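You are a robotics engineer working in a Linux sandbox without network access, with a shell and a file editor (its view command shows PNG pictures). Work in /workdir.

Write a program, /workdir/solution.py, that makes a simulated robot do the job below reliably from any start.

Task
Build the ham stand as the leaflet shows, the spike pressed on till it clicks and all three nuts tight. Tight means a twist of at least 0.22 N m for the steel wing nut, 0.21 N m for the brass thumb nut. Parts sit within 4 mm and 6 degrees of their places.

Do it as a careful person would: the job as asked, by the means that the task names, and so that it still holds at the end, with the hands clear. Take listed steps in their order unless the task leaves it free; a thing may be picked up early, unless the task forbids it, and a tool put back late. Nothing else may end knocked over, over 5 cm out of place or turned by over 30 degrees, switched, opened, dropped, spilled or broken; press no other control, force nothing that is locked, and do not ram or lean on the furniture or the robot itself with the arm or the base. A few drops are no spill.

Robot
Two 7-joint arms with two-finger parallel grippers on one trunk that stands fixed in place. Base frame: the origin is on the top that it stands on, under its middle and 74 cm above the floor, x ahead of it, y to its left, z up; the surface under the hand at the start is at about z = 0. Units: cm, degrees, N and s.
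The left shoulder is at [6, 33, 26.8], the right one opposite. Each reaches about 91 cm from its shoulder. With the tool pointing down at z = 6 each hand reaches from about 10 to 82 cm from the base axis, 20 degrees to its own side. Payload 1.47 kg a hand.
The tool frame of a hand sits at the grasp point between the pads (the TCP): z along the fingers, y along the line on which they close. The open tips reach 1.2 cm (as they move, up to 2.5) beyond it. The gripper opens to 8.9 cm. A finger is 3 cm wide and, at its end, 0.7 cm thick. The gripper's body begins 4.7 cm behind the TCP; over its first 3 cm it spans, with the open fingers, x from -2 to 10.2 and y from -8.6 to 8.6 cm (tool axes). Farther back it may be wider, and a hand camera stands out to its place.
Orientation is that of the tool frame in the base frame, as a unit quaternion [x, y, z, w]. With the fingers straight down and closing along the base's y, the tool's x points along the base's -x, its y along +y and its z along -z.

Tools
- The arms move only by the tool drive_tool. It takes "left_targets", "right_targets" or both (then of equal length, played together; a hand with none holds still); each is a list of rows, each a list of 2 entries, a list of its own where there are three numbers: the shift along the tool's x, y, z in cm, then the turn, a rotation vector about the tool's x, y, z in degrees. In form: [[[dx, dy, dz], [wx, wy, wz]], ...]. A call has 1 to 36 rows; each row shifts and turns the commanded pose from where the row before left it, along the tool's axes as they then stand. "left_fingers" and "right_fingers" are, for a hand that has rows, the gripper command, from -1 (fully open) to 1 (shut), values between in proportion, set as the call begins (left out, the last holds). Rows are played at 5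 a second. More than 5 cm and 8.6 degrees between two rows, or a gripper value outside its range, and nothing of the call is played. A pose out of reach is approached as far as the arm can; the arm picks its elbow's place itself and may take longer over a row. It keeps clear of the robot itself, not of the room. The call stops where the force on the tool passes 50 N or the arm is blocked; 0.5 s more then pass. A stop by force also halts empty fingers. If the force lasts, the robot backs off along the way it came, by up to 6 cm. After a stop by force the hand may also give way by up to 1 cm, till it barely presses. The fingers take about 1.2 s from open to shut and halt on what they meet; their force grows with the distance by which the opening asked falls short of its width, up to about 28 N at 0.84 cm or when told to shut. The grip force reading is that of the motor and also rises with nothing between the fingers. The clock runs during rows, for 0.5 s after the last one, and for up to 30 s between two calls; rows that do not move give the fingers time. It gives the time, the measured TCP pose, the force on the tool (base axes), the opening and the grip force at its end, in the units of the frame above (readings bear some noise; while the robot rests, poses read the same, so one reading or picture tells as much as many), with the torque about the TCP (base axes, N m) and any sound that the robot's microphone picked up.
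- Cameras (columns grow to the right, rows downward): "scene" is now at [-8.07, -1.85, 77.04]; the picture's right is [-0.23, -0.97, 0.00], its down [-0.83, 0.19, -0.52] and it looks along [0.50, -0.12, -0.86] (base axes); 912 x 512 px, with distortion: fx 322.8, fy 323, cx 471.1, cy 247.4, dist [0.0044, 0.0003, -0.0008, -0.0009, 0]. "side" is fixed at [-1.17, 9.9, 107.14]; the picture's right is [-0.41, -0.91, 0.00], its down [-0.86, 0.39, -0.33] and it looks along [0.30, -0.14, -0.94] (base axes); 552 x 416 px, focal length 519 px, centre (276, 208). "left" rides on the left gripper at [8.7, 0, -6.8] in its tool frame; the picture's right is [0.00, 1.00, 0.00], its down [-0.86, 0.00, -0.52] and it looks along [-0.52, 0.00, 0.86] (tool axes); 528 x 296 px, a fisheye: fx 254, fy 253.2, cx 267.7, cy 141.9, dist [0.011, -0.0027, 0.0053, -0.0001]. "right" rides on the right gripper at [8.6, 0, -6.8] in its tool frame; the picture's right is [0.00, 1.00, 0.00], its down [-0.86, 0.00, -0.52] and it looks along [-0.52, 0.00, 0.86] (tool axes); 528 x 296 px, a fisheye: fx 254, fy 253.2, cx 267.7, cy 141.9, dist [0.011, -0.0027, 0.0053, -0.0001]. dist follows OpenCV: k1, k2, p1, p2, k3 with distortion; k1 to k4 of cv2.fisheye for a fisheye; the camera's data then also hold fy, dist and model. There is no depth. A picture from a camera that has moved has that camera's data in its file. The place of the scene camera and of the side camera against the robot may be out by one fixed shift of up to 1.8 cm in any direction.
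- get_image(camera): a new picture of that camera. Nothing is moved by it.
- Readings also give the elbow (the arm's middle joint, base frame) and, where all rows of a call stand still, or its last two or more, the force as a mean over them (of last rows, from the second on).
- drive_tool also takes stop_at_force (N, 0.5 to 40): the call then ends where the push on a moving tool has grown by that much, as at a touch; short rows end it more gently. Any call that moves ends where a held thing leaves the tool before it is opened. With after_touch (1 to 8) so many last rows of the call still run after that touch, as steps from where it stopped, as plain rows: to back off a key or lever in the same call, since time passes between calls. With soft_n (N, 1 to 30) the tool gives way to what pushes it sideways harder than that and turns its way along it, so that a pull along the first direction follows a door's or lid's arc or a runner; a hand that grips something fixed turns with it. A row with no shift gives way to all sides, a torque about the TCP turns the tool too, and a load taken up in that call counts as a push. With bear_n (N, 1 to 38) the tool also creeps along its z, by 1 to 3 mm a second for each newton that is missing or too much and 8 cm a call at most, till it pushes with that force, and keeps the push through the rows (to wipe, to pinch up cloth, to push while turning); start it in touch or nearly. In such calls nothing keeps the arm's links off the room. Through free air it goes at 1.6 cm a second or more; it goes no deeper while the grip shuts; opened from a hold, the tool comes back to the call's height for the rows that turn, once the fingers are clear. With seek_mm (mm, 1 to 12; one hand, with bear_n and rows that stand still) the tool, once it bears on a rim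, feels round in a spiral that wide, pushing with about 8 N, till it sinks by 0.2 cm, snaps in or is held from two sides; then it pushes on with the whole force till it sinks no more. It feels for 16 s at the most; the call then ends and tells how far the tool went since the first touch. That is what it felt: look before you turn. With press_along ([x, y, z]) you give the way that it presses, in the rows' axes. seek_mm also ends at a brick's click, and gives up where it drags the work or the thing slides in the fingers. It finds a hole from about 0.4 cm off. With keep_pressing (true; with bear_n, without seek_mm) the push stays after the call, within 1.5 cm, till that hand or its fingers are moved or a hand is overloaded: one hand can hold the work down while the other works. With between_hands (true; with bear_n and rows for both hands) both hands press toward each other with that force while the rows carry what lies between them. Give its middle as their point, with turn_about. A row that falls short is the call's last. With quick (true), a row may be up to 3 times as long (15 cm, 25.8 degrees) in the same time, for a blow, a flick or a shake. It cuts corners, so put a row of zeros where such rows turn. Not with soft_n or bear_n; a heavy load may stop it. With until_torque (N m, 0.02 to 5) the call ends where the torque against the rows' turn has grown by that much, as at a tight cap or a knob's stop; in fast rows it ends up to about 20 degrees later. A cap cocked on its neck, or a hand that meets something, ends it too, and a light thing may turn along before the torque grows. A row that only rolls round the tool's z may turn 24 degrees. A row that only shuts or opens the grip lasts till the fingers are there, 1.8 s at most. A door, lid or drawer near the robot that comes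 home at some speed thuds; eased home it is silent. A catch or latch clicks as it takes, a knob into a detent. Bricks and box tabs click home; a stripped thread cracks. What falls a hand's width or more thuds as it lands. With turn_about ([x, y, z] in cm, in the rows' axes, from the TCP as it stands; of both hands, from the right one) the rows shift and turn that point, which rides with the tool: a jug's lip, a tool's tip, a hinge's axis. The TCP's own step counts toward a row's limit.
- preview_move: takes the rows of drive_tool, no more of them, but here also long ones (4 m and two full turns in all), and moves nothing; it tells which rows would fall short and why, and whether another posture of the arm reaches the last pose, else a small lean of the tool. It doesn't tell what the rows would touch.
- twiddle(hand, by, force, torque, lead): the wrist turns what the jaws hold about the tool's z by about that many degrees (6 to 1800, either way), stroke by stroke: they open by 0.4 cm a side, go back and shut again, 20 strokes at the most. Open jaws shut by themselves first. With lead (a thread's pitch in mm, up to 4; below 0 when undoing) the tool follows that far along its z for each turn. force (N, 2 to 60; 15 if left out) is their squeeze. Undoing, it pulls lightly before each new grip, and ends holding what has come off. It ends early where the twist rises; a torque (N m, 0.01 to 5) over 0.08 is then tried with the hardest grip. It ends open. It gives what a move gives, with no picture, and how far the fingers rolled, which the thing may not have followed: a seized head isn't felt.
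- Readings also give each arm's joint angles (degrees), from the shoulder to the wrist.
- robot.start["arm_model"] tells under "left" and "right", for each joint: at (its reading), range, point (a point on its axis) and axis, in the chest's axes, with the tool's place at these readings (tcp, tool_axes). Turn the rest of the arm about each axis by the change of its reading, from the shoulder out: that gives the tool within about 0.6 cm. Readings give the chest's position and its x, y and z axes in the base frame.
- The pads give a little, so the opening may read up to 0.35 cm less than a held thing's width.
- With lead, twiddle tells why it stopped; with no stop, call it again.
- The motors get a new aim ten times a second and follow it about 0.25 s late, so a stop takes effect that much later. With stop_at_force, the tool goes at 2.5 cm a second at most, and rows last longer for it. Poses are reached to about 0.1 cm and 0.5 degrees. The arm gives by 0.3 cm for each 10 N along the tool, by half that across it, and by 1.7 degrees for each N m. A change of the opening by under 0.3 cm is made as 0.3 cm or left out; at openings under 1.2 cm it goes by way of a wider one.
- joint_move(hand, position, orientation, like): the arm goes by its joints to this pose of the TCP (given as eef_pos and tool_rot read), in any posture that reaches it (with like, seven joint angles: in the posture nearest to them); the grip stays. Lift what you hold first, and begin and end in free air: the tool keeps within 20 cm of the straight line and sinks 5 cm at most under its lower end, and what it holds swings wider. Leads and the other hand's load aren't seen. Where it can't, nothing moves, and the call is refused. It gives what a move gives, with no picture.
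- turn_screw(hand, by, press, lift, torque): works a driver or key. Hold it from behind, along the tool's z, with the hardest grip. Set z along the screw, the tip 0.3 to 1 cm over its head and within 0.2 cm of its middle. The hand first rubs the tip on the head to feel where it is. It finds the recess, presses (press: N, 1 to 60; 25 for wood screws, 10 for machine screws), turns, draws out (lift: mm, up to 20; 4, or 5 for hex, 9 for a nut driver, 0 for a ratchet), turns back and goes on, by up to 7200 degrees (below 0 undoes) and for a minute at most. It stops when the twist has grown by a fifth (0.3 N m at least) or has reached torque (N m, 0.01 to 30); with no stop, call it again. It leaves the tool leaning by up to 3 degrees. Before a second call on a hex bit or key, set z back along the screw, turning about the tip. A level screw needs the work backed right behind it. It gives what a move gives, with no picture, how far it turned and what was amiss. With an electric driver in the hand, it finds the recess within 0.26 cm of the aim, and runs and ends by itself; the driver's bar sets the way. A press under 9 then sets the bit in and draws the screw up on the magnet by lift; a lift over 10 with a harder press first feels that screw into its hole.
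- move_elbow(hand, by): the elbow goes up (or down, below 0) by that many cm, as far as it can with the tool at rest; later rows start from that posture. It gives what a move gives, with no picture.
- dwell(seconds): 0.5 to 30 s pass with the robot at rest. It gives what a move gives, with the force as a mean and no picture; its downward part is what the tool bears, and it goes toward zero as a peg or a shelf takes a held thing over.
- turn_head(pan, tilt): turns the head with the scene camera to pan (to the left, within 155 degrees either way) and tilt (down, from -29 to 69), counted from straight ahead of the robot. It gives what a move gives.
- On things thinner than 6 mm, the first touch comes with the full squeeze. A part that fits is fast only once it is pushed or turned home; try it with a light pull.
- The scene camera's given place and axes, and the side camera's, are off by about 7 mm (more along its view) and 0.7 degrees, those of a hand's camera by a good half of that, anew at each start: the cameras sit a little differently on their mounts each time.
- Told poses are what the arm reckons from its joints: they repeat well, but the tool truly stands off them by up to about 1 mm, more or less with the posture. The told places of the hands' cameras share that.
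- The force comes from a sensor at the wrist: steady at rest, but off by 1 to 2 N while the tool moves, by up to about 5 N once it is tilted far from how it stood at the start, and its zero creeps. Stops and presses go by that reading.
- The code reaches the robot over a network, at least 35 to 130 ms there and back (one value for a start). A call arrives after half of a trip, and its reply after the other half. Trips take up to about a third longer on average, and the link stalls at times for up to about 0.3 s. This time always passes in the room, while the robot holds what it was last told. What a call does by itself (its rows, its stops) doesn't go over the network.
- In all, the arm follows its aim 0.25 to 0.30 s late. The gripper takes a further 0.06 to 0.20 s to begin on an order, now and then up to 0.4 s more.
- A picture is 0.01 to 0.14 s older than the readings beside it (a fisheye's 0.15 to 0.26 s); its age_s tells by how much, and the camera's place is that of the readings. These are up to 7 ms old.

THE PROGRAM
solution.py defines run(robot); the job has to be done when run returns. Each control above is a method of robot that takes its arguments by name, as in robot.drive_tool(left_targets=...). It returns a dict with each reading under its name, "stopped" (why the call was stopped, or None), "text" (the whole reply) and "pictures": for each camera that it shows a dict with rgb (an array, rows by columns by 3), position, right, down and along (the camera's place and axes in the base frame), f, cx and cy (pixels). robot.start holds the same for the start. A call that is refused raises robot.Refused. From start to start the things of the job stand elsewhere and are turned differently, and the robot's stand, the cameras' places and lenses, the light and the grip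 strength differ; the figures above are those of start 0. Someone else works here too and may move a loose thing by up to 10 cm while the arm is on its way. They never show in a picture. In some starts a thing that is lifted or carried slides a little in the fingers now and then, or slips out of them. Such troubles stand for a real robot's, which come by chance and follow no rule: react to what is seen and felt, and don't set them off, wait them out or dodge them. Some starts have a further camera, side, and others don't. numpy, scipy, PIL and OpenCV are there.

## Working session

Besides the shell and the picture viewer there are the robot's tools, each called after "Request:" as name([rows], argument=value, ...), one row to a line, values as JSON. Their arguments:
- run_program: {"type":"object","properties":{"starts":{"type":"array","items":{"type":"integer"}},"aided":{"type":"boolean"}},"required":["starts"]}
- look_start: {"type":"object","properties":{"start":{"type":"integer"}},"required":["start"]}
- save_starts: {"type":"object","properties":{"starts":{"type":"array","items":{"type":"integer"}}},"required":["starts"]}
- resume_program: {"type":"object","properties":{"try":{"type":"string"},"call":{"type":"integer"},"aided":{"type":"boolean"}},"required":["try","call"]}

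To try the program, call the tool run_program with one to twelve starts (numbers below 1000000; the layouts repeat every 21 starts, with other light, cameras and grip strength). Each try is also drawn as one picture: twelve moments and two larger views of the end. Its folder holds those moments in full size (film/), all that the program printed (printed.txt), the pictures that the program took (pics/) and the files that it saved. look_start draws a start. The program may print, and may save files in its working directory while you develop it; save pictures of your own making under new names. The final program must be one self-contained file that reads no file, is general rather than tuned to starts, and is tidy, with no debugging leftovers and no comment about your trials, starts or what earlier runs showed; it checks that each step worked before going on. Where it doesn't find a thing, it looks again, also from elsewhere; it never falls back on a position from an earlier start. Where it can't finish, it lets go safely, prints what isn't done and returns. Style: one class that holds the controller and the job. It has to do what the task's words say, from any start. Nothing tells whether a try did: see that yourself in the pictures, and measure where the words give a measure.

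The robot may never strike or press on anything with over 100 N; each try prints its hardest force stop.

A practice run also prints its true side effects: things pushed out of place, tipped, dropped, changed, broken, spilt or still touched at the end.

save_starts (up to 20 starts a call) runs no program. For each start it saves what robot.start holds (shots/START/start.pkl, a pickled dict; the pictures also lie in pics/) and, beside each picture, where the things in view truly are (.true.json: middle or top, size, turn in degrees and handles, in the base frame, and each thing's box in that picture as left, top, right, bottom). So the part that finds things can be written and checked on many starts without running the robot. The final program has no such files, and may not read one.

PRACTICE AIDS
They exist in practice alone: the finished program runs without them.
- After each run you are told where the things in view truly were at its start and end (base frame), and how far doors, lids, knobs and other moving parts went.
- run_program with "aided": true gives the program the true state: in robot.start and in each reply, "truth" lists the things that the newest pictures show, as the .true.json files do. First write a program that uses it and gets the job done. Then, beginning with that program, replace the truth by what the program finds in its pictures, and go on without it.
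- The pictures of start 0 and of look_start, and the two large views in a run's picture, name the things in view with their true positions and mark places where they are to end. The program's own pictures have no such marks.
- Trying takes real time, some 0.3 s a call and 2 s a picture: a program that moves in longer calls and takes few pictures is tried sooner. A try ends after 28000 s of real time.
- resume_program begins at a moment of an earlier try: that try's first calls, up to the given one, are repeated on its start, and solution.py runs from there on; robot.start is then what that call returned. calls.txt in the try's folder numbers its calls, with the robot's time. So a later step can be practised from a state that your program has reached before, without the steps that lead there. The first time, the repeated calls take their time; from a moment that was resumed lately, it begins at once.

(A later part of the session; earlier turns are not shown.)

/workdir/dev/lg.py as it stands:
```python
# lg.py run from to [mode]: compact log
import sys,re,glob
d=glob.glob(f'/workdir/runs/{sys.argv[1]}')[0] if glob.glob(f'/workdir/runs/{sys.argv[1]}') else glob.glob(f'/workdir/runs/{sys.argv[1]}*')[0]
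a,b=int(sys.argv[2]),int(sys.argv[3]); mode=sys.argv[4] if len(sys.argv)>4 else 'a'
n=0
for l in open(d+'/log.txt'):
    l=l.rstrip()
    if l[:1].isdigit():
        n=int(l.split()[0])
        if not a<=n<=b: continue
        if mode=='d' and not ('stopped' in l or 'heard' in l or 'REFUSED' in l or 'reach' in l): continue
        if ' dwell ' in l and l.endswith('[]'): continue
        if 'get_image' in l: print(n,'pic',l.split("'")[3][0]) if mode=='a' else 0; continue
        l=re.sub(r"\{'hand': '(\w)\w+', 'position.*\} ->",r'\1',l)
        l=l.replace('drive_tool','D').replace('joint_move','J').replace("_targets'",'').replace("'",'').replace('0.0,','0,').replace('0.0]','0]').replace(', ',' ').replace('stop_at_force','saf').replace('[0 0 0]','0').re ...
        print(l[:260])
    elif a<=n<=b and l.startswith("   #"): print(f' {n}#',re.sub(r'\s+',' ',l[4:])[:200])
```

```bash
cd /workdir/dev; python3 lg.py 030_start40 694 716 a | cut -c1-220; echo; python3 lg.py 030_start42 655 666 a | cut -c1-220; echo; grep -n "50 N\|passed" ../runs/030_start35/log.txt | cut -c1-420
```

```text
695 pic r
 695#  confirm wing nut 0.83 [0.96 1. ] [-0.08 0. 0.01] [2.09 0.02 0.01]
696 t=1163.0 D {right: 3x[[0.01 0.03 1.33] [-0.05 -0.01 0.75]] saf: 6} -> [10.26 -45.08 5.72] [-0.6 0.2 0.2] [-0.02 -0.1 0.02] 5.8 []
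698 pic r
 698#  confirm wing nut 0.85 [0.97 1. ] [ 0.08 -0.02 -0.02] [-0.03 -0.03 0.01]
699 t=1166.1 D {right: 7x[[-0.01 -0.01 0.44] [0 0 0]] saf: 6} -> [10.32 -45.12 2.65] [-0.6 0.2 0.3] [-0.02 -0.09 0.01] 5.8 []
700 t=1168.0 D {right: 1x[0 0] right_fingers: 1.0} -> [10.26 -45.18 2.64] [-0.6 0.4 0.3] [-0.02 -0.09 0.02] 4.21 []
 700#  gripped 4.21 4.18 27.3 [-0.6 0.4 0.3]
701 t=1170.6 D {right: 6x[[0 0 -0.83] 0] saf: 14} -> [10.31 -45.2 7.63] [-0.5 0.1 -0.3] [-0.01 -0.08 0.01] 4.21 []
703 pic r
 703#  held wing nut 0.80 [-0.02 0.01 -0.02] [-0.1 -0.02 -0. ]
 703#  NOROUTE right [-117.28741363281061, 37.98841120596671, 60.0, 137.70855731802217, 41.837971151089135, 48.80938424988014, -138.6311799999097]
 703#  SETBACK the right arm finds no clear way
704 t=1196.1 D {left: 1x[0 0] left_fingers: -0.3430821147356582} -> [36.66 38.38 47.24] [-1.2 0.5 -0.2] [-0.06 -0.19 -0.01] 5.96 []
706 pic r
 706#  held wing nut 0.85 [-0.02 0.01 -0.02] [-0.16 -0.14 0.05]
 706#  plan wing nut right False 7.9 4.18 [ 38. -48.51 0.36] 25.0
 706#  NOROUTE right [-104.40378767800432, 56.007344252127666, 60.0, 115.21680679205915, 0.5321394307104867, 80.13957679645966, -127.14944444975636]
 706#  SETBACK the right arm finds no clear way
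707 pic r
 707#  held wing nut 0.84 [-0.02 0.01 -0.02] [-0.2 -0.12 0.08]
 707#  plan wing nut right False 8.1 4.18 [ 38. -56.51 0.36] 25.0
 707#  NOROUTE right [-102.47725518569611, 65.13957859780862, 60.0, 97.14723097653643, -6.147605497348508, 92.27521366821767, -124.8185089541681]
 707#  SETBACK the right arm finds no clear way
708 pic r
 708#  held wing nut 0.81 [-0. 0.02 -0.03] [-0.12 -0.05 0.05]
 708#  plan wing nut right False 8.1 4.18 [ 42. -36.51 0.36] 25.0
 708#  NOROUTE right [-93.78538348542533, 46.64416235906111, 60.0, 129.2534260952287, 15.692184739512811, 64.04060244118384, -130.58836923169932]
 708#  SETBACK the right arm finds no clear way
709 pic r
 709#  held wing nut 0.83 [-0.01 0.01 -0.03] [-0.17 -0.03 0.05]
 709#  plan wing nut right False 8.2 4.18 [30.36 23.64 0.36] 25.0
710 J REFUSED it found no way there; nothing moved {hand: right position: [49.60412094635758 -57.63968744843445 19.15529521107848] orientation: [-0.3703162229664241 0.8242599452960113 -0.28507005566167654 0.3196818746090
711 t=1291.9 D {right: 17x[[-0.97 -0.11 -0.13] [0.42 -1.14 -1.45]] saf: 10} -> [24.08 -54.2 9.8] [-0.8 0.2 -0.3] [-0.02 -0.11 0.02] 4.21 []
712 J REFUSED it found no way there; nothing moved {hand: right position: [72.79266183779643 -32.775333305353186 33.491643662464696] orientation: [0.725599719278712 -0.32401758068911435 0.42444801612257516 -0.43400637829
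713 t=1299.8 D {right: 18x[[-0.95 -0.2 0.01] [0.48 -1.03 -1.59]] saf: 10} -> [40.28 -57.81 15.39] [-0.7 0.2 -0.3] [-0.01 -0.09 0.04] 4.21 []
714 J REFUSED it found no way there; nothing moved {hand: right position: [70.70805364635805 -21.051978652999367 45.840401572773615] orientation: [0.7331241485812443 -0.15051458951568797 0.36949100530534934 -0.5507728552
715 t=1308.6 D {right: 20x[[-0.95 -0.26 0.04] [0.37 -1.16 -1.39]] saf: 10} -> [56.65 -52.14 24.92] [-0.8 0.1 -0.3] [0 -0.08 0.02] 4.21 []
716 t=1311.0 J r [69.16 -11.14 47.68] [-0.9 0.5 -0.3] [0 -0.03 -0.14] 4.21 []

655 t=1085.7 D {right: 5x[[-0.82 0.14 0.23] [0.34 -1.21 2.48]] saf: 10} -> [54.95 -81.43 16.83] [0.3 0 -0.8] [-0.03 0.02 -0.03] 4.16 []
656 J REFUSED it found no way there; nothing moved {hand: right position: [47.698757429298766 -88.738406903146 15.31642693258621] orientation: [0.92047591421201 0.169888067486486 -0.0013667745218844355 0.3519378749277746
657 t=1090.1 D {right: 6x[[-0.49 -0.26 0.78] [-0.22 -0.34 1.89]] saf: 10} -> [53.69 -86.17 14.0] [-0.1 0.1 -1.0] [-0.07 -0.03 0.01] 4.16 []
658 J REFUSED it found no way there; nothing moved {hand: right position: [45.94555427146237 -88.66575398921617 14.247532447746721] orientation: [0.9409166088223285 0.13161720193717488 -0.0008337537201047835 0.3120130642
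659 t=1094.2 D {right: 6x[[-0.63 -0.26 0.48] [0.34 -0.71 1.8]] saf: 10} -> [50.99 -89.86 12.04] [1.0 -0.1 -0.8] [-0.03 0.06 -0.08] 4.16 []
660 J REFUSED it found no way there; nothing moved {hand: right position: [43.24525468753488 -93.99154881597222 13.455541602943072] orientation: [0.9380163768763149 0.02137591866632005 0.021430623023841272 0.345266672602
661 t=1098.5 D {right: 6x[[-0.66 -0.01 0.6] [-0.3 -0.27 1.82]] saf: 10} -> [48.31 -94.32 10.41] [0.6 -0.8 -0.8] [0.03 0.04 -0.03] 4.16 []
 661#  SETBACK the right arm finds no clear way
663 pic r
 663#  held wing nut 0.61 [0.08 0.06 0.04] [-0.04 0. -0.17]
 663#  plan wing nut right False 7.9 4.18 [ 45.58 -56.42 0.43] 30.0
664 J REFUSED it found no way there; nothing moved {hand: right position: [42.04921070564471 -92.14220466075078 16.881243598190792] orientation: [0.9505795942153759 -0.03640495139757221 0.05684325467840613 0.303054382863
665 t=1109.0 D {right: 5x[[-0.93 0.3 0.22] [0.03 -0.92 2.49]] saf: 10} -> [44.55 -97.52 11.11] [0.7 -0.2 -0.5] [0 0.07 -0.06] 4.16 []
666 J REFUSED it found no way there; nothing moved {hand: right position: [37.83362615280305 -98.87981816569753 18.917674446699245] orientation: [0.9126136361386527 -0.16868295902960745 0.09022844251287408 0.361304910883

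1284:929 t=1526.5 drive_tool {'right_targets': '1x[[0, 0, 0], [0, 0, 0]]', 'right_fingers': 1.0} -> [53.71, -52.56, 3.61] [-1.4, 0.7, 0.2] [-0.12, -0.17, -0.02] 1.31 ['stops so far: 1, the hardest at 50 N', 'stopped in row 1 (right hand): the force on the tool passed its limit at 50 N (the readings are from after the stop)']
1286:930 t=1529.0 drive_tool {'right_targets': '6x[[-0.24, -0.0, -0.8], [0.0, 0.0, 0.0]]', 'stop_at_force': 14} -> [53.76, -52.6, 8.7] [-1.2, 1.0, 0.0] [-0.14, -0.16, -0.01] 1.31 ['stops so far: 1, the hardest at 50 N']
1287:931 t=1530.0 dwell {'seconds': 0.5} ->  ['stops so far: 1, the hardest at 50 N']
1291:933 t=1538.8 joint_move {'hand': 'right', 'position': [54.04, -52.26, 8.28], 'orientation': [0.97, -0.19, 0.03, -0.11], 'like': [-27.99, 20.14, 2.05, 117.09, 18.17, 43.58, -17.02]} -> [54.07, -52.23, 8.26] [-1.2, 1.0, -0.1] [-0.14, -0.14, 0.0] 1.31 ['stops so far: 1, the hardest at 50 N']
1292:934 t=1540.1 joint_move {'hand': 'right', 'position': [53.96, -52.43, 7.97], 'orientation': [0.7, 0.7, 0.06, -0.06], 'like': [-25.18, 22.99, 0.0, 111.99, 11.74, 49.86, -123.14]} -> [54.12, -52.19, 8.3] [-0.9, 1.2, 0.0] [-0.15, -0.11, 0.01] 0.0 ['stops so far: 1, the hardest at 50 N', 'stopped (right hand): the held thing left the tool']
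1295:935 t=1541.3 drive_tool {'right_targets': '1x[[0, 0, 0], [0, 0, 0]]', 'right_fingers': 0.6400449943757031} -> [54.09, -52.2, 8.27] [-1.1, 0.9, 0.0] [-0.13, -0.13, 0.0] 1.6 ['stops so far: 1, the hardest at 50 N']
1296:936 t=1543.1 drive_tool {'right_targets': '1x[[0, 0, 0], [0, 0, 0]]', 'right_fingers': -1.0} -> [54.09, -52.2, 8.27] [-1.1, 0.9, 0.0] [-0.12, -0.13, 0.01] 8.88 ['stops so far: 1, the hardest at 50 N']
1297:937 t=1546.5 joint_move {'hand': 'right', 'position': [52.62, -54.69, 16.36], 'orientation': [-0.55, 0.84, -0.0, -0.01], 'like': [-24.58, 12.19, 0.0, 112.82, -1.21, 54.99, 90.01]} -> [52.6, -54.69, 16.35] [-0.9, 0.5, 0.3] [-0.06, -0.12, 0.02] 8.88 ['stops so far: 1, the hardest at 50 N']
1298:938 t=1547.5 dwell {'seconds': 0.5} ->  ['stops so far: 1, the hardest at 50 N']
1300:940 t=1549.2 joint_move {'hand': 'right', 'position': [45.0, -51.65, 13.91], 'orientation': [-0.05, 0.98, 0.01, 0.16], 'like': [-27.92, -7.71, 0.0, 146.71, 23.62, 27.05, 126.16]} -> [44.99, -51.65, 13.91] [-1.5, 0.6, 0.6] [-0.09, -0.17, 0.01] 8.88 ['stops so far: 1, the hardest at 50 N']
1301:941 t=1550.2 dwell {'seconds': 0.5} ->  ['stops so far: 1, the hardest at 50 N']
1303:943 t=1552.1 joint_move {'hand': 'right', 'position': [56.02, -54.84, 15.52], 'orientation': [-0.56, 0.82, 0.05, 0.09], 'like': [-25.74, 19.0, -2.5, 105.2, 15.49, 57.45, 75.19]} -> [56.03, -54.88, 15.47] [-1.1, 0.4, -0.2] [-0.05, -0.15, -0.01] 8.88 ['stops so far: 1, the hardest at 50 N']
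1304:944 t=1553.8 joint_move {'hand': 'right', 'position': [59.99, -58.29, 13.91], 'orientation': [0.88, -0.45, -0.15, -0.07], 'like': [-28.39, 45.7, 0.0, 63.59, 8.07, 87.99, 23.99]} -> [60.0, -58.27, 13.95] [-0.9, 0.9, -0.6] [-0.07, -0.08, 0.03] 8.88 ['stops so far: 1, the hardest at 50 N']
1305:945 t=1554.9 dwell {'seconds': 0.5} ->  ['stops so far: 1, the hardest at 50 N']
1307:947 t=1559.0 joint_move {'hand': 'right', 'position': [51.82, -47.14, 21.29], 'orientation': [0.45, 0.89, 0.0, -0.01], 'like': [-17.4, 3.4, 0.0, 115.3, 0.7, 62.2, -143.8]} -> [51.82, -47.09, 21.31] [-0.9, 0.7, 0.4] [-0.1, -0.1, 0.03] 8.88 ['stops so far: 1, the hardest at 50 N']
1308:948 t=1560.0 joint_move {'hand': 'right', 'position': [51.8, -47.07, 16.36], 'orientation': [0.45, 0.89, 0.0, -0.01], 'like': [-17.3, 6.51, 0.0, 120.06, 0.74, 54.24, -143.85]} -> [51.83, -47.02, 16.3] [-1.1, 0.6, 0.0] [-0.08, -0.13, 0.01] 8.88 ['stops so far: 1, the hardest at 50 N']
1309:949 t=1561.0 dwell {'seconds': 0.5} ->  ['stops so far: 1, the hardest at 50 N']
1313:951 t=1570.7 drive_tool {'right_targets': '1x[[0, 0, 0], [0, 0, 0]]', 'right_fingers': -0.2800899887514059} -> [51.83, -47.05, 16.35] [-1.1, 0.8, 0.2] [-0.09, -0.13, 0.0] 5.68 ['stops so far: 1, the hardest at 50 N']
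1314:952 t=1574.3 joint_move {'hand': 'right', 'position': [54.1, -47.46, 20.07], 'orientation': [1.0, 0.02, -0.0, -0.0], 'like': [-17.8, 8.0, 1.0, 111.75, 0.2, 60.75, -19.3]} -> [54.14, -47.5, 20.08] [-0.8, 0.6, 0.2] [-0.08, -0.09, 0.03] 5.68 ['stops so far: 1, the hardest at 50 N']
1315:953 t=1577.4 joint_move {'hand': 'right', 'position': [55.96, -47.71, 24.0], 'orientation': [-0.49, 0.87, -0.0, -0.0], 'like': [-16.4, 9.3, 0.0, 103.6, 0.0, 67.1, 104.9]} -> [55.94, -47.72, 24.05] [-0.8, 0.6, 0.2] [-0.08, -0.09, 0.01] 5.68 ['stops so far: 1, the hardest at 50 N']
1316:954 t=1578.6 joint_move {'hand': 'right', 'position': [55.97, -47.72, 9.4], 'orientation': [-0.49, 0.87, 0.0, -0.0], 'like': [-16.43, 19.52, 0.0, 115.14, 0.08, 45.47, 104.86]} -> [55.98, -47.7, 9.49] [-0.5, 0.3, 0.5] [-0.05, -0.04, 0.02] 5.68 ['stops so far: 1, the hardest at 50 N']
1318:956 t=1579.7 dwell {'seconds': 0.5} ->  ['stops so far: 1, the hardest at 50 N']
1321:958 t=1582.0 drive_tool {'right_targets': '3x[[0.0, -0.0, 1.33], [-0.03, 0.01, 0.17]]', 'stop_at_force': 6} -> [55.99, -47.72, 5.41] [-0.8, 0.6, 0.1] [-0.08, -0.09, 0.01] 5.68 ['stops so far: 1, the hardest at 50 N']
1322:959 t=1583.0 dwell {'seconds': 0.5} ->  ['stops so far: 1, the hardest at 50 N']
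1325:961 t=1585.1 drive_tool {'right_targets': '7x[[0.0, -0.0, 0.43], [0.0, -0.0, 0.0]]', 'stop_at_force': 6} -> [55.95, -47.68, 2.44] [-1.1, 0.6, 0.2] [-0.08, -0.13, 0.02] 5.68 ['stops so far: 1, the hardest at 50 N']
1326:962 t=1587.0 drive_tool {'right_targets': '1x[[0, 0, 0], [0, 0, 0]]', 'right_fingers': 1.0} -> [55.95, -47.68, 2.45] [-1.1, 0.6, 0.4] [-0.06, -0.12, 0.04] 4.13 ['stops so far: 1, the hardest at 50 N']
1328:963 t=1589.5 drive_tool {'right_targets': '6x[[-0.0, 0.0, -0.83], [0.0, 0.0, 0.0]]', 'stop_at_force': 14} -> [55.9, -47.74, 7.41] [-1.0, 0.6, 0.2] [-0.09, -0.11, 0.01] 4.13 ['stops so far: 1, the hardest at 50 N']
1329:964 t=1590.6 dwell {'seconds': 0.5} ->  ['stops so far: 1, the hardest at 50 N']
1332:966 t=1591.9 joint_move {'hand': 'right', 'position': [53.92, -52.15, 7.4], 'orientation': [-0.49, 0.87, 0.0, -0.0], 'like': [-21.79, 20.88, 0.0, 117.0, 0.07, 42.25, 99.5]} -> [53.89, -52.14, 7.37] [-1.0, 0.6, 0.0] [-0.06, -0.1, 0.01] 4.13 ['stops so far: 1, the hardest at 50 N']
1334:968 t=1593.0 dwell {'seconds': 0.5} ->  ['stops so far: 1, the hardest at 50 N']
1337:970 t=1595.5 drive_tool {'right_targets': '5x[[-0.0, -0.0, 0.84], [-0.0, -0.0, 0.0]]', 'stop_at_force': 8} -> [53.87, -52.11, 3.2] [-0.9, 0.5, 0.1] [-0.07, -0.11, 0.02] 4.13 ['stops so far: 1, the hardest at 50 N']
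1338:971 t=1598.0 drive_tool {'right_targets': '23x[[-0.0, -0.0, 0.1], [0.0, 0.0, 0.0]]', 'stop_at_force': 2} -> [53.88, -52.13, 2.44] [-1.0, 0.6, 0.7] [-0.08, -0.11, 0.04] 4.13 ['stops so far: 1, the hardest at 50 N', 'stopped in row 10 (right hand): the force on the tool changed by as much as was asked']
1340:972 t=1599.2 drive_tool {'right_targets': '1x[[0, 0, 0], [0, 0, 0]]', 'right_fingers': -0.2890888638920135} -> [53.88, -52.13, 2.43] [-1.1, 0.6, 0.4] [-0.07, -0.14, 0.03] 5.76 ['stops so far: 1, the hardest at 50 N']
1341:973 t=1600.7 drive_tool {'right_targets': '5x[[0.0, 0.0, -1.4], [0.0, 0.0, 0.0]]'} -> [53.89, -52.19, 9.4] [-0.9, 0.5, 0.4] [-0.04, -0.09, 0.01] 5.76 ['stops so far: 1, the hardest at 50 N']
1342:974 t=1601.8 dwell {'seconds': 0.5} ->  ['stops so far: 1, the hardest at 50 N']
1346:976 t=1607.0 drive_tool {'right_targets': '1x[[0, 0, 0], [0, 0, 0]]', 'right_fingers': -0.2800899887514059} -> [53.91, -52.19, 9.39] [-0.9, 0.6, 0.4] [-0.06, -0.1, 0.01] 5.76 ['stops so far: 1, the hardest at 50 N']
1347:977 t=1609.6 joint_move {'hand': 'right', 'position': [54.61, -51.57, 14.31], 'orientation': [0.96, -0.27, -0.0, -0.0], 'like': [-19.8, 15.0, -1.25, 112.55, 0.65, 52.65, 10.5]} -> [54.6, -51.54, 14.32] [-1.0, 0.5, 0.2] [-0.06, -0.11, 0.01] 5.76 ['stops so far: 1, the hardest at 50 N']
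1348:978 t=1612.0 joint_move {'hand': 'right', 'position': [54.77, -50.83, 19.42], 'orientation': [0.88, 0.48, -0.0, -0.0], 'like': [-20.1, 11.2, 0.0, 108.8, 0.1, 60.1, -78.0]} -> [54.73, -50.81, 19.39] [-0.9, 0.5, 0.3] [-0.06, -0.09, 0.01] 5.76 ['stops so far: 1, the hardest at 50 N']
1349:979 t=1613.1 joint_move {'hand': 'right', 'position': [54.73, -50.85, 9.41], 'orientation': [0.88, 0.48, -0.0, -0.0], 'like': [-20.13, 19.23, 0.0, 115.56, 0.11, 45.35, -77.99]} -> [54.67, -50.86, 9.42] [-1.0, 0.7, -0.1] [-0.08, -0.11, 0.01] 5.76 ['stops so far: 1, the hardest at 50 N']
1351:981 t=1614.2 dwell {'seconds': 0.5} ->  ['stops so far: 1, the hardest at 50 N']
1354:983 t=1616.6 drive_tool {'right_targets': '2x[[-0.0, 0.0, 2.0], [0.04, -0.03, -0.76]]', 'stop_at_force': 6} -> [54.71, -50.77, 5.38] [-0.9, 0.7, 0.2] [-0.08, -0.1, 0.0] 5.76 ['stops so far: 1, the hardest at 50 N']
1355:984 t=1617.7 dwell {'seconds': 0.5} ->  ['stops so far: 1, the hardest at 50 N']
1358:986 t=1620.0 drive_tool {'right_targets': '7x[[-0.0, 0.0, 0.43], [-0.01, -0.0, -0.1]]', 'stop_at_force': 6} -> [54.77, -50.82, 2.41] [-0.9, 0.5, 0.5] [-0.05, -0.09, 0.02] 5.76 ['stops so far: 1, the hardest at 50 N']
1359:987 t=1621.3 drive_tool {'right_targets': '1x[[0, 0, 0], [0, 0, 0]]', 'right_fingers': 1.0} -> [54.78, -50.83, 2.44] [-0.8, 0.6, 0.7] [-0.08, -0.1, 0.02] 4.13 ['stops so far: 1, the hardest at 50 N']
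1361:988 t=1623.8 drive_tool {'right_targets': '6x[[-0.0, -0.0, -0.83], [0.0, 0.0, 0.0]]', 'stop_at_force': 14} -> [54.76, -50.87, 7.39] [-0.9, 0.5, -0.2] [-0.05, -0.1, 0.02] 4.13 ['stops so far: 1, the hardest at 50 N']
1362:989 t=1624.9 dwell {'seconds': 0.5} ->  ['stops so far: 1, the hardest at 50 N']
< truncated lines 102-146 >
...ol {'right_targets': '36x[[0.0, 0.0, 0.0], [-0.01, 0.01, 5.0]]', 'turn_about': [0.0, 0.02, 2.84], 'until_torque': 0.2} -> [33.64, -37.61, 27.81] [-2.2, 0.2, 0.4] [-0.17, -0.12, 0.05] 1.68 ['stops so far: 1, the hardest at 50 N']
1444:1047 t=1730.3 drive_tool {'right_targets': '1x[[0, 0, 0], [0, 0, 0]]', 'right_fingers': -0.12485939257592804} -> [33.63, -37.59, 27.87] [-1.0, 0.7, 0.3] [-0.08, -0.1, 0.02] 4.99 ['stops so far: 1, the hardest at 50 N']
1445:1048 t=1732.6 drive_tool {'right_targets': '9x[[0.0, 0.0, 0.0], [0.0, 0.0, -20.0]]'} -> [33.59, -37.61, 27.82] [-0.8, 0.4, 0.5] [-0.04, -0.08, 0.02] 4.99 ['stops so far: 1, the hardest at 50 N']
1446:1049 t=1733.7 dwell {'seconds': 0.5} ->  ['stops so far: 1, the hardest at 50 N']
1450:1051 t=1734.6 drive_tool {'right_targets': '1x[[0.09, -0.05, -0.0], [0.0, 0.0, 0.0]]'} -> [33.65, -37.5, 27.81] [-0.8, 0.6, 0.2] [-0.07, -0.08, 0.03] 4.99 ['stops so far: 1, the hardest at 50 N']
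1451:1052 t=1736.1 drive_tool {'right_targets': '1x[[0, 0, 0], [0, 0, 0]]', 'right_fingers': 1.0} -> [33.63, -37.49, 27.81] [-2.0, 1.1, 0.4] [-0.07, -0.1, 0.03] 1.68 ['stops so far: 1, the hardest at 50 N']
1452:1053 t=1744.7 drive_tool {'right_targets': '36x[[0.0, 0.0, 0.0], [0.02, -0.01, 5.0]]', 'turn_about': [-0.05, 0.01, 2.84], 'until_torque': 0.2} -> [33.53, -37.66, 27.76] [-1.7, 0.5, 0.3] [-0.13, -0.17, 0.03] 1.68 ['stops so far: 1, the hardest at 50 N']
1454:1054 t=1746.8 drive_tool {'right_targets': '1x[[0, 0, 0], [0, 0, 0]]', 'right_fingers': -0.12485939257592804} -> [33.59, -37.56, 27.83] [-0.9, 0.6, 0.3] [-0.08, -0.09, 0.02] 4.99 ['stops so far: 1, the hardest at 50 N']
1455:1055 t=1749.1 drive_tool {'right_targets': '9x[[0.0, 0.0, 0.0], [0.0, 0.0, -20.0]]'} -> [33.58, -37.64, 27.84] [-1.0, 0.6, 0.2] [-0.07, -0.11, 0.02] 4.99 ['stops so far: 1, the hardest at 50 N']
1456:1056 t=1749.9 drive_tool {'right_targets': '1x[[0.09, -0.05, 0.1], [-0.23, -0.31, 0.24]]'} -> [33.54, -37.5, 27.72] [-1.0, 1.2, 0.3] [-0.14, -0.1, 0.03] 4.99 ['stops so far: 1, the hardest at 50 N']
1457:1057 t=1751.4 drive_tool {'right_targets': '1x[[0, 0, 0], [0, 0, 0]]', 'right_fingers': 1.0} -> [33.55, -37.51, 27.72] [-0.7, 0.8, 0.4] [-0.09, -0.09, 0.02] 1.68 ['stops so far: 1, the hardest at 50 N']
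1458:1058 t=1759.9 drive_tool {'right_targets': '36x[[0.0, 0.0, 0.0], [0.02, 0.01, 5.0]]', 'turn_about': [0.01, 0.08, 2.82], 'until_torque': 0.2} -> [33.64, -37.58, 27.67] [-2.0, 0.7, 0.4] [-0.1, -0.14, 0.03] 1.68 ['stops so far: 1, the hardest at 50 N']
1460:1059 t=1762.0 drive_tool {'right_targets': '1x[[0, 0, 0], [0, 0, 0]]', 'right_fingers': -0.12485939257592804} -> [33.69, -37.59, 27.71] [-1.1, 0.8, 0.3] [-0.11, -0.12, 0.01] 4.99 ['stops so far: 1, the hardest at 50 N']
1461:1060 t=1764.5 drive_tool {'right_targets': '9x[[0.0, 0.0, 0.0], [0.0, 0.0, -20.01]]'} -> [33.66, -37.61, 27.71] [-1.3, 0.8, 0.0] [-0.09, -0.12, 0.03] 4.99 ['stops so far: 1, the hardest at 50 N']
1462:1061 t=1765.2 drive_tool {'right_targets': '1x[[0.09, -0.05, 0.1], [0.45, -0.59, -0.12]]'} -> [33.72, -37.49, 27.69] [-0.7, 0.4, 0.3] [-0.05, -0.07, 0.04] 4.99 ['stops so far: 1, the hardest at 50 N']
1463:1062 t=1766.8 drive_tool {'right_targets': '1x[[0, 0, 0], [0, 0, 0]]', 'right_fingers': 1.0} -> [33.69, -37.48, 27.68] [-2.1, 1.3, 2.3] [-0.07, -0.09, 0.02] 1.68 ['stops so far: 1, the hardest at 50 N']
1464:1063 t=1774.5 drive_tool {'right_targets': '36x[[0.0, 0.0, 0.0], [-0.01, -0.01, 5.0]]', 'turn_about': [-0.11, -0.03, 2.84], 'until_torque': 0.2} -> [33.53, -37.67, 27.63] [-2.2, 0.3, 0.4] [-0.06, -0.13, 0.05] 1.68 ['stops so far: 1, the hardest at 50 N']
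1466:1064 t=1776.1 drive_tool {'right_targets': '1x[[0, 0, 0], [0, 0, 0]]', 'right_fingers': -0.12485939257592804} -> [33.53, -37.67, 27.63] [-0.8, 0.6, 0.5] [-0.07, -0.09, 0.02] 4.99 ['stops so far: 1, the hardest at 50 N']
1467:1065 t=1778.4 drive_tool {'right_targets': '9x[[0.0, 0.0, 0.0], [0.0, 0.0, -20.02]]'} -> [33.53, -37.63, 27.66] [-0.9, 0.7, 0.4] [-0.08, -0.11, 0.01] 4.99 ['stops so far: 1, the hardest at 50 N']
1468:1066 t=1779.5 dwell {'seconds': 0.5} ->  ['stops so far: 1, the hardest at 50 N']
1472:1068 t=1780.4 drive_tool {'right_targets': '1x[[0.14, 0.04, 0.1], [-0.0, 0.0, 0.0]]'} -> [33.65, -37.59, 27.55] [-0.8, 0.7, 0.5] [-0.07, -0.08, 0.02] 4.99 ['stops so far: 1, the hardest at 50 N']
1473:1069 t=1781.9 drive_tool {'right_targets': '1x[[0, 0, 0], [0, 0, 0]]', 'right_fingers': 1.0} -> [33.64, -37.55, 27.55] [-1.9, 1.2, 0.7] [-0.07, -0.06, 0.03] 1.68 ['stops so far: 1, the hardest at 50 N']
1474:1070 t=1789.7 drive_tool {'right_targets': '36x[[0.0, 0.0, 0.0], [0.04, 0.01, 5.0]]', 'turn_about': [0.01, -0.01, 2.78], 'until_torque': 0.2} -> [33.59, -37.54, 27.51] [-1.6, 0.3, 0.0] [-0.1, -0.16, 0.04] 1.68 ['stops so far: 1, the hardest at 50 N']
1476:1071 t=1791.0 drive_tool {'right_targets': '1x[[0, 0, 0], [0, 0, 0]]', 'right_fingers': -0.12485939257592804} -> [33.6, -37.55, 27.5] [-0.7, 0.8, 0.1] [-0.1, -0.06, 0.03] 4.96 ['stops so far: 1, the hardest at 50 N']
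1477:1072 t=1793.4 drive_tool {'right_targets': '9x[[0.0, 0.0, 0.0], [0.0, 0.0, -19.94]]'} -> [33.62, -37.55, 27.59] [-0.9, 0.6, 0.3] [-0.06, -0.1, 0.02] 4.96 ['stops so far: 1, the hardest at 50 N']
1478:1073 t=1794.1 drive_tool {'right_targets': '1x[[-0.0, 0.0, 0.1], [0.01, -0.49, -0.11]]'} -> [33.63, -37.51, 27.41] [-0.9, 0.4, 0.4] [-0.04, -0.1, 0.02] 4.96 ['stops so far: 1, the hardest at 50 N']
1479:1074 t=1795.7 drive_tool {'right_targets': '1x[[0, 0, 0], [0, 0, 0]]', 'right_fingers': 1.0} -> [33.61, -37.51, 27.42] [-2.0, 0.9, 0.3] [-0.04, -0.1, 0.02] 1.68 ['stops so far: 1, the hardest at 50 N']
1480:1075 t=1804.2 drive_tool {'right_targets': '36x[[0.0, 0.0, 0.0], [-0.01, -0.0, 5.0]]', 'turn_about': [-0.04, 0.03, 2.71], 'until_torque': 0.2} -> [33.6, -37.68, 27.4] [-1.8, 0.5, 0.3] [-0.11, -0.12, 0.04] 1.63 ['stops so far: 1, the hardest at 50 N']
1482:1076 t=1806.3 drive_tool {'right_targets': '1x[[0, 0, 0], [0, 0, 0]]', 'right_fingers': -0.12485939257592804} -> [33.61, -37.57, 27.44] [-1.0, 0.6, 0.2] [-0.06, -0.12, 0.04] 4.96 ['stops so far: 1, the hardest at 50 N']
1483:1077 t=1808.7 drive_tool {'right_targets': '9x[[0.0, 0.0, 0.0], [0.0, 0.0, -20.04]]'} -> [33.6, -37.58, 27.44] [-0.8, 0.6, 0.3] [-0.06, -0.09, 0.02] 4.96 ['stops so far: 1, the hardest at 50 N']
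1484:1078 t=1809.4 drive_tool {'right_targets': '1x[[0.0, 0.0, 0.0], [0.0, 0.0, 0.0]]'} -> [33.62, -37.6, 27.45] [-0.8, 0.6, 0.2] [-0.07, -0.08, 0.02] 4.96 ['stops so far: 1, the hardest at 50 N']
1485:1079 t=1811.0 drive_tool {'right_targets': '1x[[0, 0, 0], [0, 0, 0]]', 'right_fingers': 1.0} -> [33.59, -37.58, 27.44] [-2.0, 1.1, 0.4] [-0.08, -0.08, 0.01] 1.63 ['stops so far: 1, the hardest at 50 N']
1486:1080 t=1819.5 drive_tool {'right_targets': '36x[[0.0, 0.0, 0.0], [0.0, 0.0, 5.0]]', 'turn_about': [0.04, 0.01, 2.79], 'until_torque': 0.2} -> [33.63, -37.61, 27.4] [-1.8, 0.5, 0.3] [-0.09, -0.17, 0.03] 1.6 ['stops so far: 1, the hardest at 50 N']
1488:1081 t=1822.0 drive_tool {'right_targets': '1x[[0, 0, 0], [0, 0, 0]]', 'right_fingers': -0.12485939257592804} -> [33.71, -37.53, 27.43] [-0.8, 0.7, 0.2] [-0.1, -0.08, 0.04] 4.99 ['stops so far: 1, the hardest at 50 N']
1489:1082 t=1824.3 drive_tool {'right_targets': '9x[[0.0, 0.0, 0.0], [0.0, 0.0, -19.95]]'} -> [33.68, -37.61, 27.43] [-0.9, 0.6, 0.1] [-0.09, -0.1, 0.03] 4.99 ['stops so far: 1, the hardest at 50 N']
1490:1083 t=1825.4 dwell {'seconds': 0.5} ->  ['stops so far: 1, the hardest at 50 N']
1494:1085 t=1826.3 drive_tool {'right_targets': '1x[[0.03, -0.14, 0.0], [-0.23, 0.34, -0.27]]'} -> [33.61, -37.48, 27.42] [-0.7, 0.6, 0.3] [-0.06, -0.07, 0.03] 4.99 ['stops so far: 1, the hardest at 50 N']
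1495:1086 t=1827.8 drive_tool {'right_targets': '1x[[0, 0, 0], [0, 0, 0]]', 'right_fingers': 1.0} -> [33.59, -37.47, 27.4] [-1.9, 0.8, 0.4] [-0.06, -0.06, 0.03] 1.6 ['stops so far: 1, the hardest at 50 N']
1496:1087 t=1836.3 drive_tool {'right_targets': '36x[[0.0, 0.0, 0.0], [-0.02, -0.02, 5.0]]', 'turn_about': [-0.07, 0.06, 2.81], 'until_torque': 0.2} -> [33.66, -37.59, 27.36] [-2.1, 0.5, -1.7] [-0.06, -0.1, 0.02] 1.6 ['stops so far: 1, the hardest at 50 N']
1498:1088 t=1838.5 drive_tool {'right_targets': '1x[[0, 0, 0], [0, 0, 0]]', 'right_fingers': -0.12485939257592804} -> [33.64, -37.59, 27.42] [-0.9, 0.7, 0.4] [-0.07, -0.09, 0.03] 4.99 ['stops so far: 1, the hardest at 50 N']
1499:1089 t=1840.8 drive_tool {'right_targets': '9x[[0.0, 0.0, 0.0], [0.0, 0.0, -19.99]]'} -> [33.6, -37.63, 27.39] [-0.7, 0.6, 0.3] [-0.06, -0.07, 0.02] 4.99 ['stops so far: 1, the hardest at 50 N']
1500:1090 t=1841.5 drive_tool {'right_targets': '1x[[0.09, -0.05, -0.0], [-0.37, 0.13, 0.4]]'} -> [33.67, -37.53, 27.45] [-0.8, 0.7, 0.4] [-0.08, -0.08, 0.03] 4.99 ['stops so far: 1, the hardest at 50 N']
1501:1091 t=1843.1 drive_tool {'right_targets': '1x[[0, 0, 0], [0, 0, 0]]', 'right_fingers': 1.0} -> [33.65, -37.52, 27.45] [-2.0, 1.0, 0.3] [-0.08, -0.09, 0.03] 1.6 ['stops so far: 1, the hardest at 50 N']
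1502:1092 t=1850.9 drive_tool {'right_targets': '36x[[0.0, 0.0, 0.0], [0.01, 0.02, 5.0]]', 'turn_about': [-0.04, 0.01, 2.91], 'until_torque': 0.2} -> [33.51, -37.64, 27.39] [-2.7, 0.6, 0.2] [0.02, 0.05, 0.08] 1.6 ['stops so far: 1, the hardest at 50 N']
1504:1093 t=1852.2 drive_tool {'right_targets': '1x[[0, 0, 0], [0, 0, 0]]', 'right_fingers': -0.12485939257592804} -> [33.58, -37.65, 27.46] [-1.0, 0.6, 0.3] [-0.06, -0.11, 0.01] 4.99 ['stops so far: 1, the hardest at 50 N']
1505:1094 t=1854.6 drive_tool {'right_targets': '9x[[0.0, 0.0, 0.0], [0.0, 0.0, -20.03]]'} -> [33.58, -37.59, 27.49] [-0.7, 0.6, 0.4] [-0.07, -0.08, 0.02] 4.99 ['stops so far: 1, the hardest at 50 N']
1506:1095 t=1855.3 drive_tool {'right_targets': '1x[[0.0, -0.0, 0.1], [0.0, -0.0, -0.0]]'} -> [33.59, -37.58, 27.4] [-0.8, 0.5, 0.6] [-0.06, -0.09, 0.01] 4.99 ['stops so far: 1, the hardest at 50 N']
1507:1096 t=1856.9 drive_tool {'right_targets': '1x[[0, 0, 0], [0, 0, 0]]', 'right_fingers': 1.0} -> [33.56, -37.57, 27.4] [-1.8, 1.0, 0.7] [-0.07, -0.07, 0.02] 1.6 ['stops so far: 1, the hardest at 50 N']
1508:1097 t=1859.2 drive_tool {'right_targets': '36x[[0.0, 0.0, 0.0], [-0.02, -0.03, 5.0]]', 'turn_about': [0.03, 0.03, 2.86], 'until_torque': 0.2} -> [33.56, -37.57, 27.39] [-1.5, 0.6, 0.7] [-0.06, -0.08, -0.07] 1.6 ['stops so far: 1, the hardest at 50 N', 'stopped in row 5 (right hand): the torque grew by the amount asked']
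1509:1098 t=1860.0 drive_tool {'right_targets': '1x[[0.0, 0.0, 0.0], [-0.0, -0.0, 0.6]]', 'turn_about': [0.04, 0.0, 2.85]} -> [33.55, -37.57, 27.39] [-1.1, 0.6, 0.6] [-0.04, -0.07, 0.01] 1.6 ['stops so far: 1, the hardest at 50 N']
1511:1099 t=1860.7 drive_tool {'right_targets': '1x[[0.0, 0.0, 0.0], [-0.0, -0.0, 0.6]]', 'turn_about': [0.05, 0.01, 2.85]} -> [33.54, -37.58, 27.39] [-1.1, 0.2, 0.5] [-0.03, -0.09, 0.13] 1.6 ['stops so far: 1, the hardest at 50 N']
1513:1100 t=1861.5 drive_tool {'right_targets': '1x[[0.0, 0.0, 0.0], [-0.0, -0.0, 0.6]]', 'turn_about': [0.07, 0.01, 2.85]} -> [33.54, -37.58, 27.39] [-1.0, 0.3, 0.6] [-0.06, -0.03, 0.2] 1.6 ['stops so far: 1, the hardest at 50 N']
1515:1101 t=1862.2 drive_tool {'right_targets': '1x[[0.0, 0.0, 0.0], [-0.0, -0.0, 0.6]]', 'turn_about': [0.07, 0.01, 2.85]} -> [33.54, -37.58, 27.39] [-0.5, 0.3, 0.4] [-0.09, -0.14, 0.21] 1.6 ['stops so far: 1, the hardest at 50 N']
1517:1102 t=1863.0 drive_tool {'right_targets': '1x[[0.0, 0.0, 0.0], [-0.0, -0.0, 0.6]]', 'turn_about': [0.07, 0.01, 2.85]} -> [33.54, -37.58, 27.39] [-1.0, 0.4, 0.7] [-0.08, -0.09, 0.21] 1.6 ['stops so far: 1, the hardest at 50 N']
1519:1103 t=1863.7 drive_tool {'right_targets': '1x[[0.0, 0.0, 0.0], [-0.0, -0.0, 0.6]]', 'turn_about': [0.07, 0.0, 2.85]} -> [33.54, -37.58, 27.39] [-1.1, 0.3, 0.5] [-0.07, -0.1, 0.21] 1.6 ['stops so far: 1, the hardest at 50 N']
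1521:1104 t=1864.5 drive_tool {'right_targets': '1x[[0.0, 0.0, 0.0], [-0.0, -0.0, 0.6]]', 'turn_about': [0.07, 0.01, 2.85]} -> [33.54, -37.58, 27.39] [-0.7, 0.3, 0.4] [-0.08, -0.13, 0.22] 1.6 ['stops so far: 1, the hardest at 50 N']
1523:1105 t=1865.2 drive_tool {'right_targets': '1x[[0.0, 0.0, 0.0], [-0.0, -0.0, 0.6]]', 'turn_about': [0.07, 0.0, 2.85]} -> [33.54, -37.58, 27.39] [-1.1, 0.2, 0.7] [-0.05, -0.05, 0.24] 1.6 ['stops so far: 1, the hardest at 50 N']
1525:1106 t=1866.0 drive_tool {'right_targets': '1x[[0.0, 0.0, 0.0], [-0.0, -0.0, 0.6]]', 'turn_about': [0.07, 0.0, 2.85]} -> [33.54, -37.58, 27.39] [-0.5, 0.2, 0.5] [-0.04, -0.01, 0.23] 1.6 ['stops so far: 1, the hardest at 50 N']
1527:1107 t=1866.7 drive_tool {'right_targets': '1x[[0.0, 0.0, 0.0], [-0.0, -0.0, 0.6]]', 'turn_about': [0.07, 0.0, 2.85]} -> [33.55, -37.58, 27.39] [-0.8, 0.0, 0.7] [-0.02, -0.01, 0.25] 1.6 ['stops so far: 1, the hardest at 50 N']
1529:1108 t=1867.5 drive_tool {'right_targets': '1x[[0.0, 0.0, 0.0], [-0.0, -0.0, 0.6]]', 'turn_about': [0.06, -0.0, 2.85]} -> [33.55, -37.58, 27.39] [-0.8, 0.3, 0.5] [-0.07, -0.1, 0.26] 1.6 ['stops so far: 1, the hardest at 50 N']
1531:1109 t=1868.2 drive_tool {'right_targets': '1x[[0.0, 0.0, 0.0], [-0.0, -0.0, 0.6]]', 'turn_about': [0.06, -0.0, 2.85]} -> [33.55, -37.59, 27.39] [-0.6, 0.0, 0.4] [-0.05, -0.07, 0.27] 1.6 ['stops so far: 1, the hardest at 50 N']
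1533:1110 t=1869.0 drive_tool {'right_targets': '1x[[0.0, 0.0, 0.0], [-0.0, -0.0, 0.6]]', 'turn_about': [0.07, -0.01, 2.85]} -> [33.55, -37.59, 27.39] [-0.4, 0.3, 0.4] [-0.08, -0.15, 0.2] 1.6 ['stops so far: 1, the hardest at 50 N']
1535:1111 t=1869.7 drive_tool {'right_targets': '1x[[0.0, 0.0, 0.0], [-0.0, -0.0, 0.6]]', 'turn_about': [0.07, -0.01, 2.85]} -> [33.55, -37.59, 27.39] [-0.6, 0.4, 0.7] [-0.05, -0.04, 0.28] 1.6 ['stops so far: 1, the hardest at 50 N']
1537:1112 t=1870.5 drive_tool {'right_targets': '1x[[0.0, 0.0, 0.0], [-0.0, -0.0, 0.6]]', 'turn_about': [0.07, -0.01, 2.85]} -> [33.55, -37.59, 27.39] [-0.9, 0.4, 0.6] [-0.04, -0.05, 0.29] 1.6 ['stops so far: 1, the hardest at 50 N']
1539:1113 t=1871.2 drive_tool {'right_targets': '1x[[0.0, 0.0, 0.0], [-0.0, -0.0, 0.6]]', 'turn_about': [0.07, -0.01, 2.85]} -> [33.55, -37.59, 27.39] [-1.0, 0.5, 0.5] [-0.03, -0.12, 0.33] 1.6 ['stops so far: 1, the hardest at 50 N']
1541:1114 t=1872.0 drive_tool {'right_targets': '1x[[0.0, 0.0, 0.0], [-0.0, -0.0, 0.6]]', 'turn_about': [0.07, -0.02, 2.85]} -> [33.55, -37.6, 27.39] [-0.8, 0.4, 0.6] [-0.04, -0.05, 0.31] 1.6 ['stops so far: 1, the hardest at 50 N']
1543:1115 t=1872.7 drive_tool {'right_targets': '1x[[0.0, 0.0, 0.0], [-0.0, -0.0, 0.6]]', 'turn_about': [0.07, -0.02, 2.85]} -> [33.55, -37.6, 27.39] [-0.6, 0.2, 0.5] [-0.04, -0.08, 0.31] 1.6 ['stops so far: 1, the hardest at 50 N']
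1546:1116 t=1874.1 drive_tool {'right_targets': '1x[[0, 0, 0], [0, 0, 0]]', 'right_fingers': -0.12485939257592804} -> [33.55, -37.6, 27.38] [-0.9, 0.4, 0.5] [-0.03, -0.08, 0.02] 4.99 ['stops so far: 1, the hardest at 50 N']
1547:1117 t=1875.6 drive_tool {'right_targets': '5x[[-0.0, 0.01, -1.4], [0.0, 0.0, 0.0]]'} -> [33.57, -37.52, 34.36] [-0.8, 0.6, 0.2] [-0.06, -0.07, 0.01] 4.99 ['stops so far: 1, the hardest at 50 N']
```

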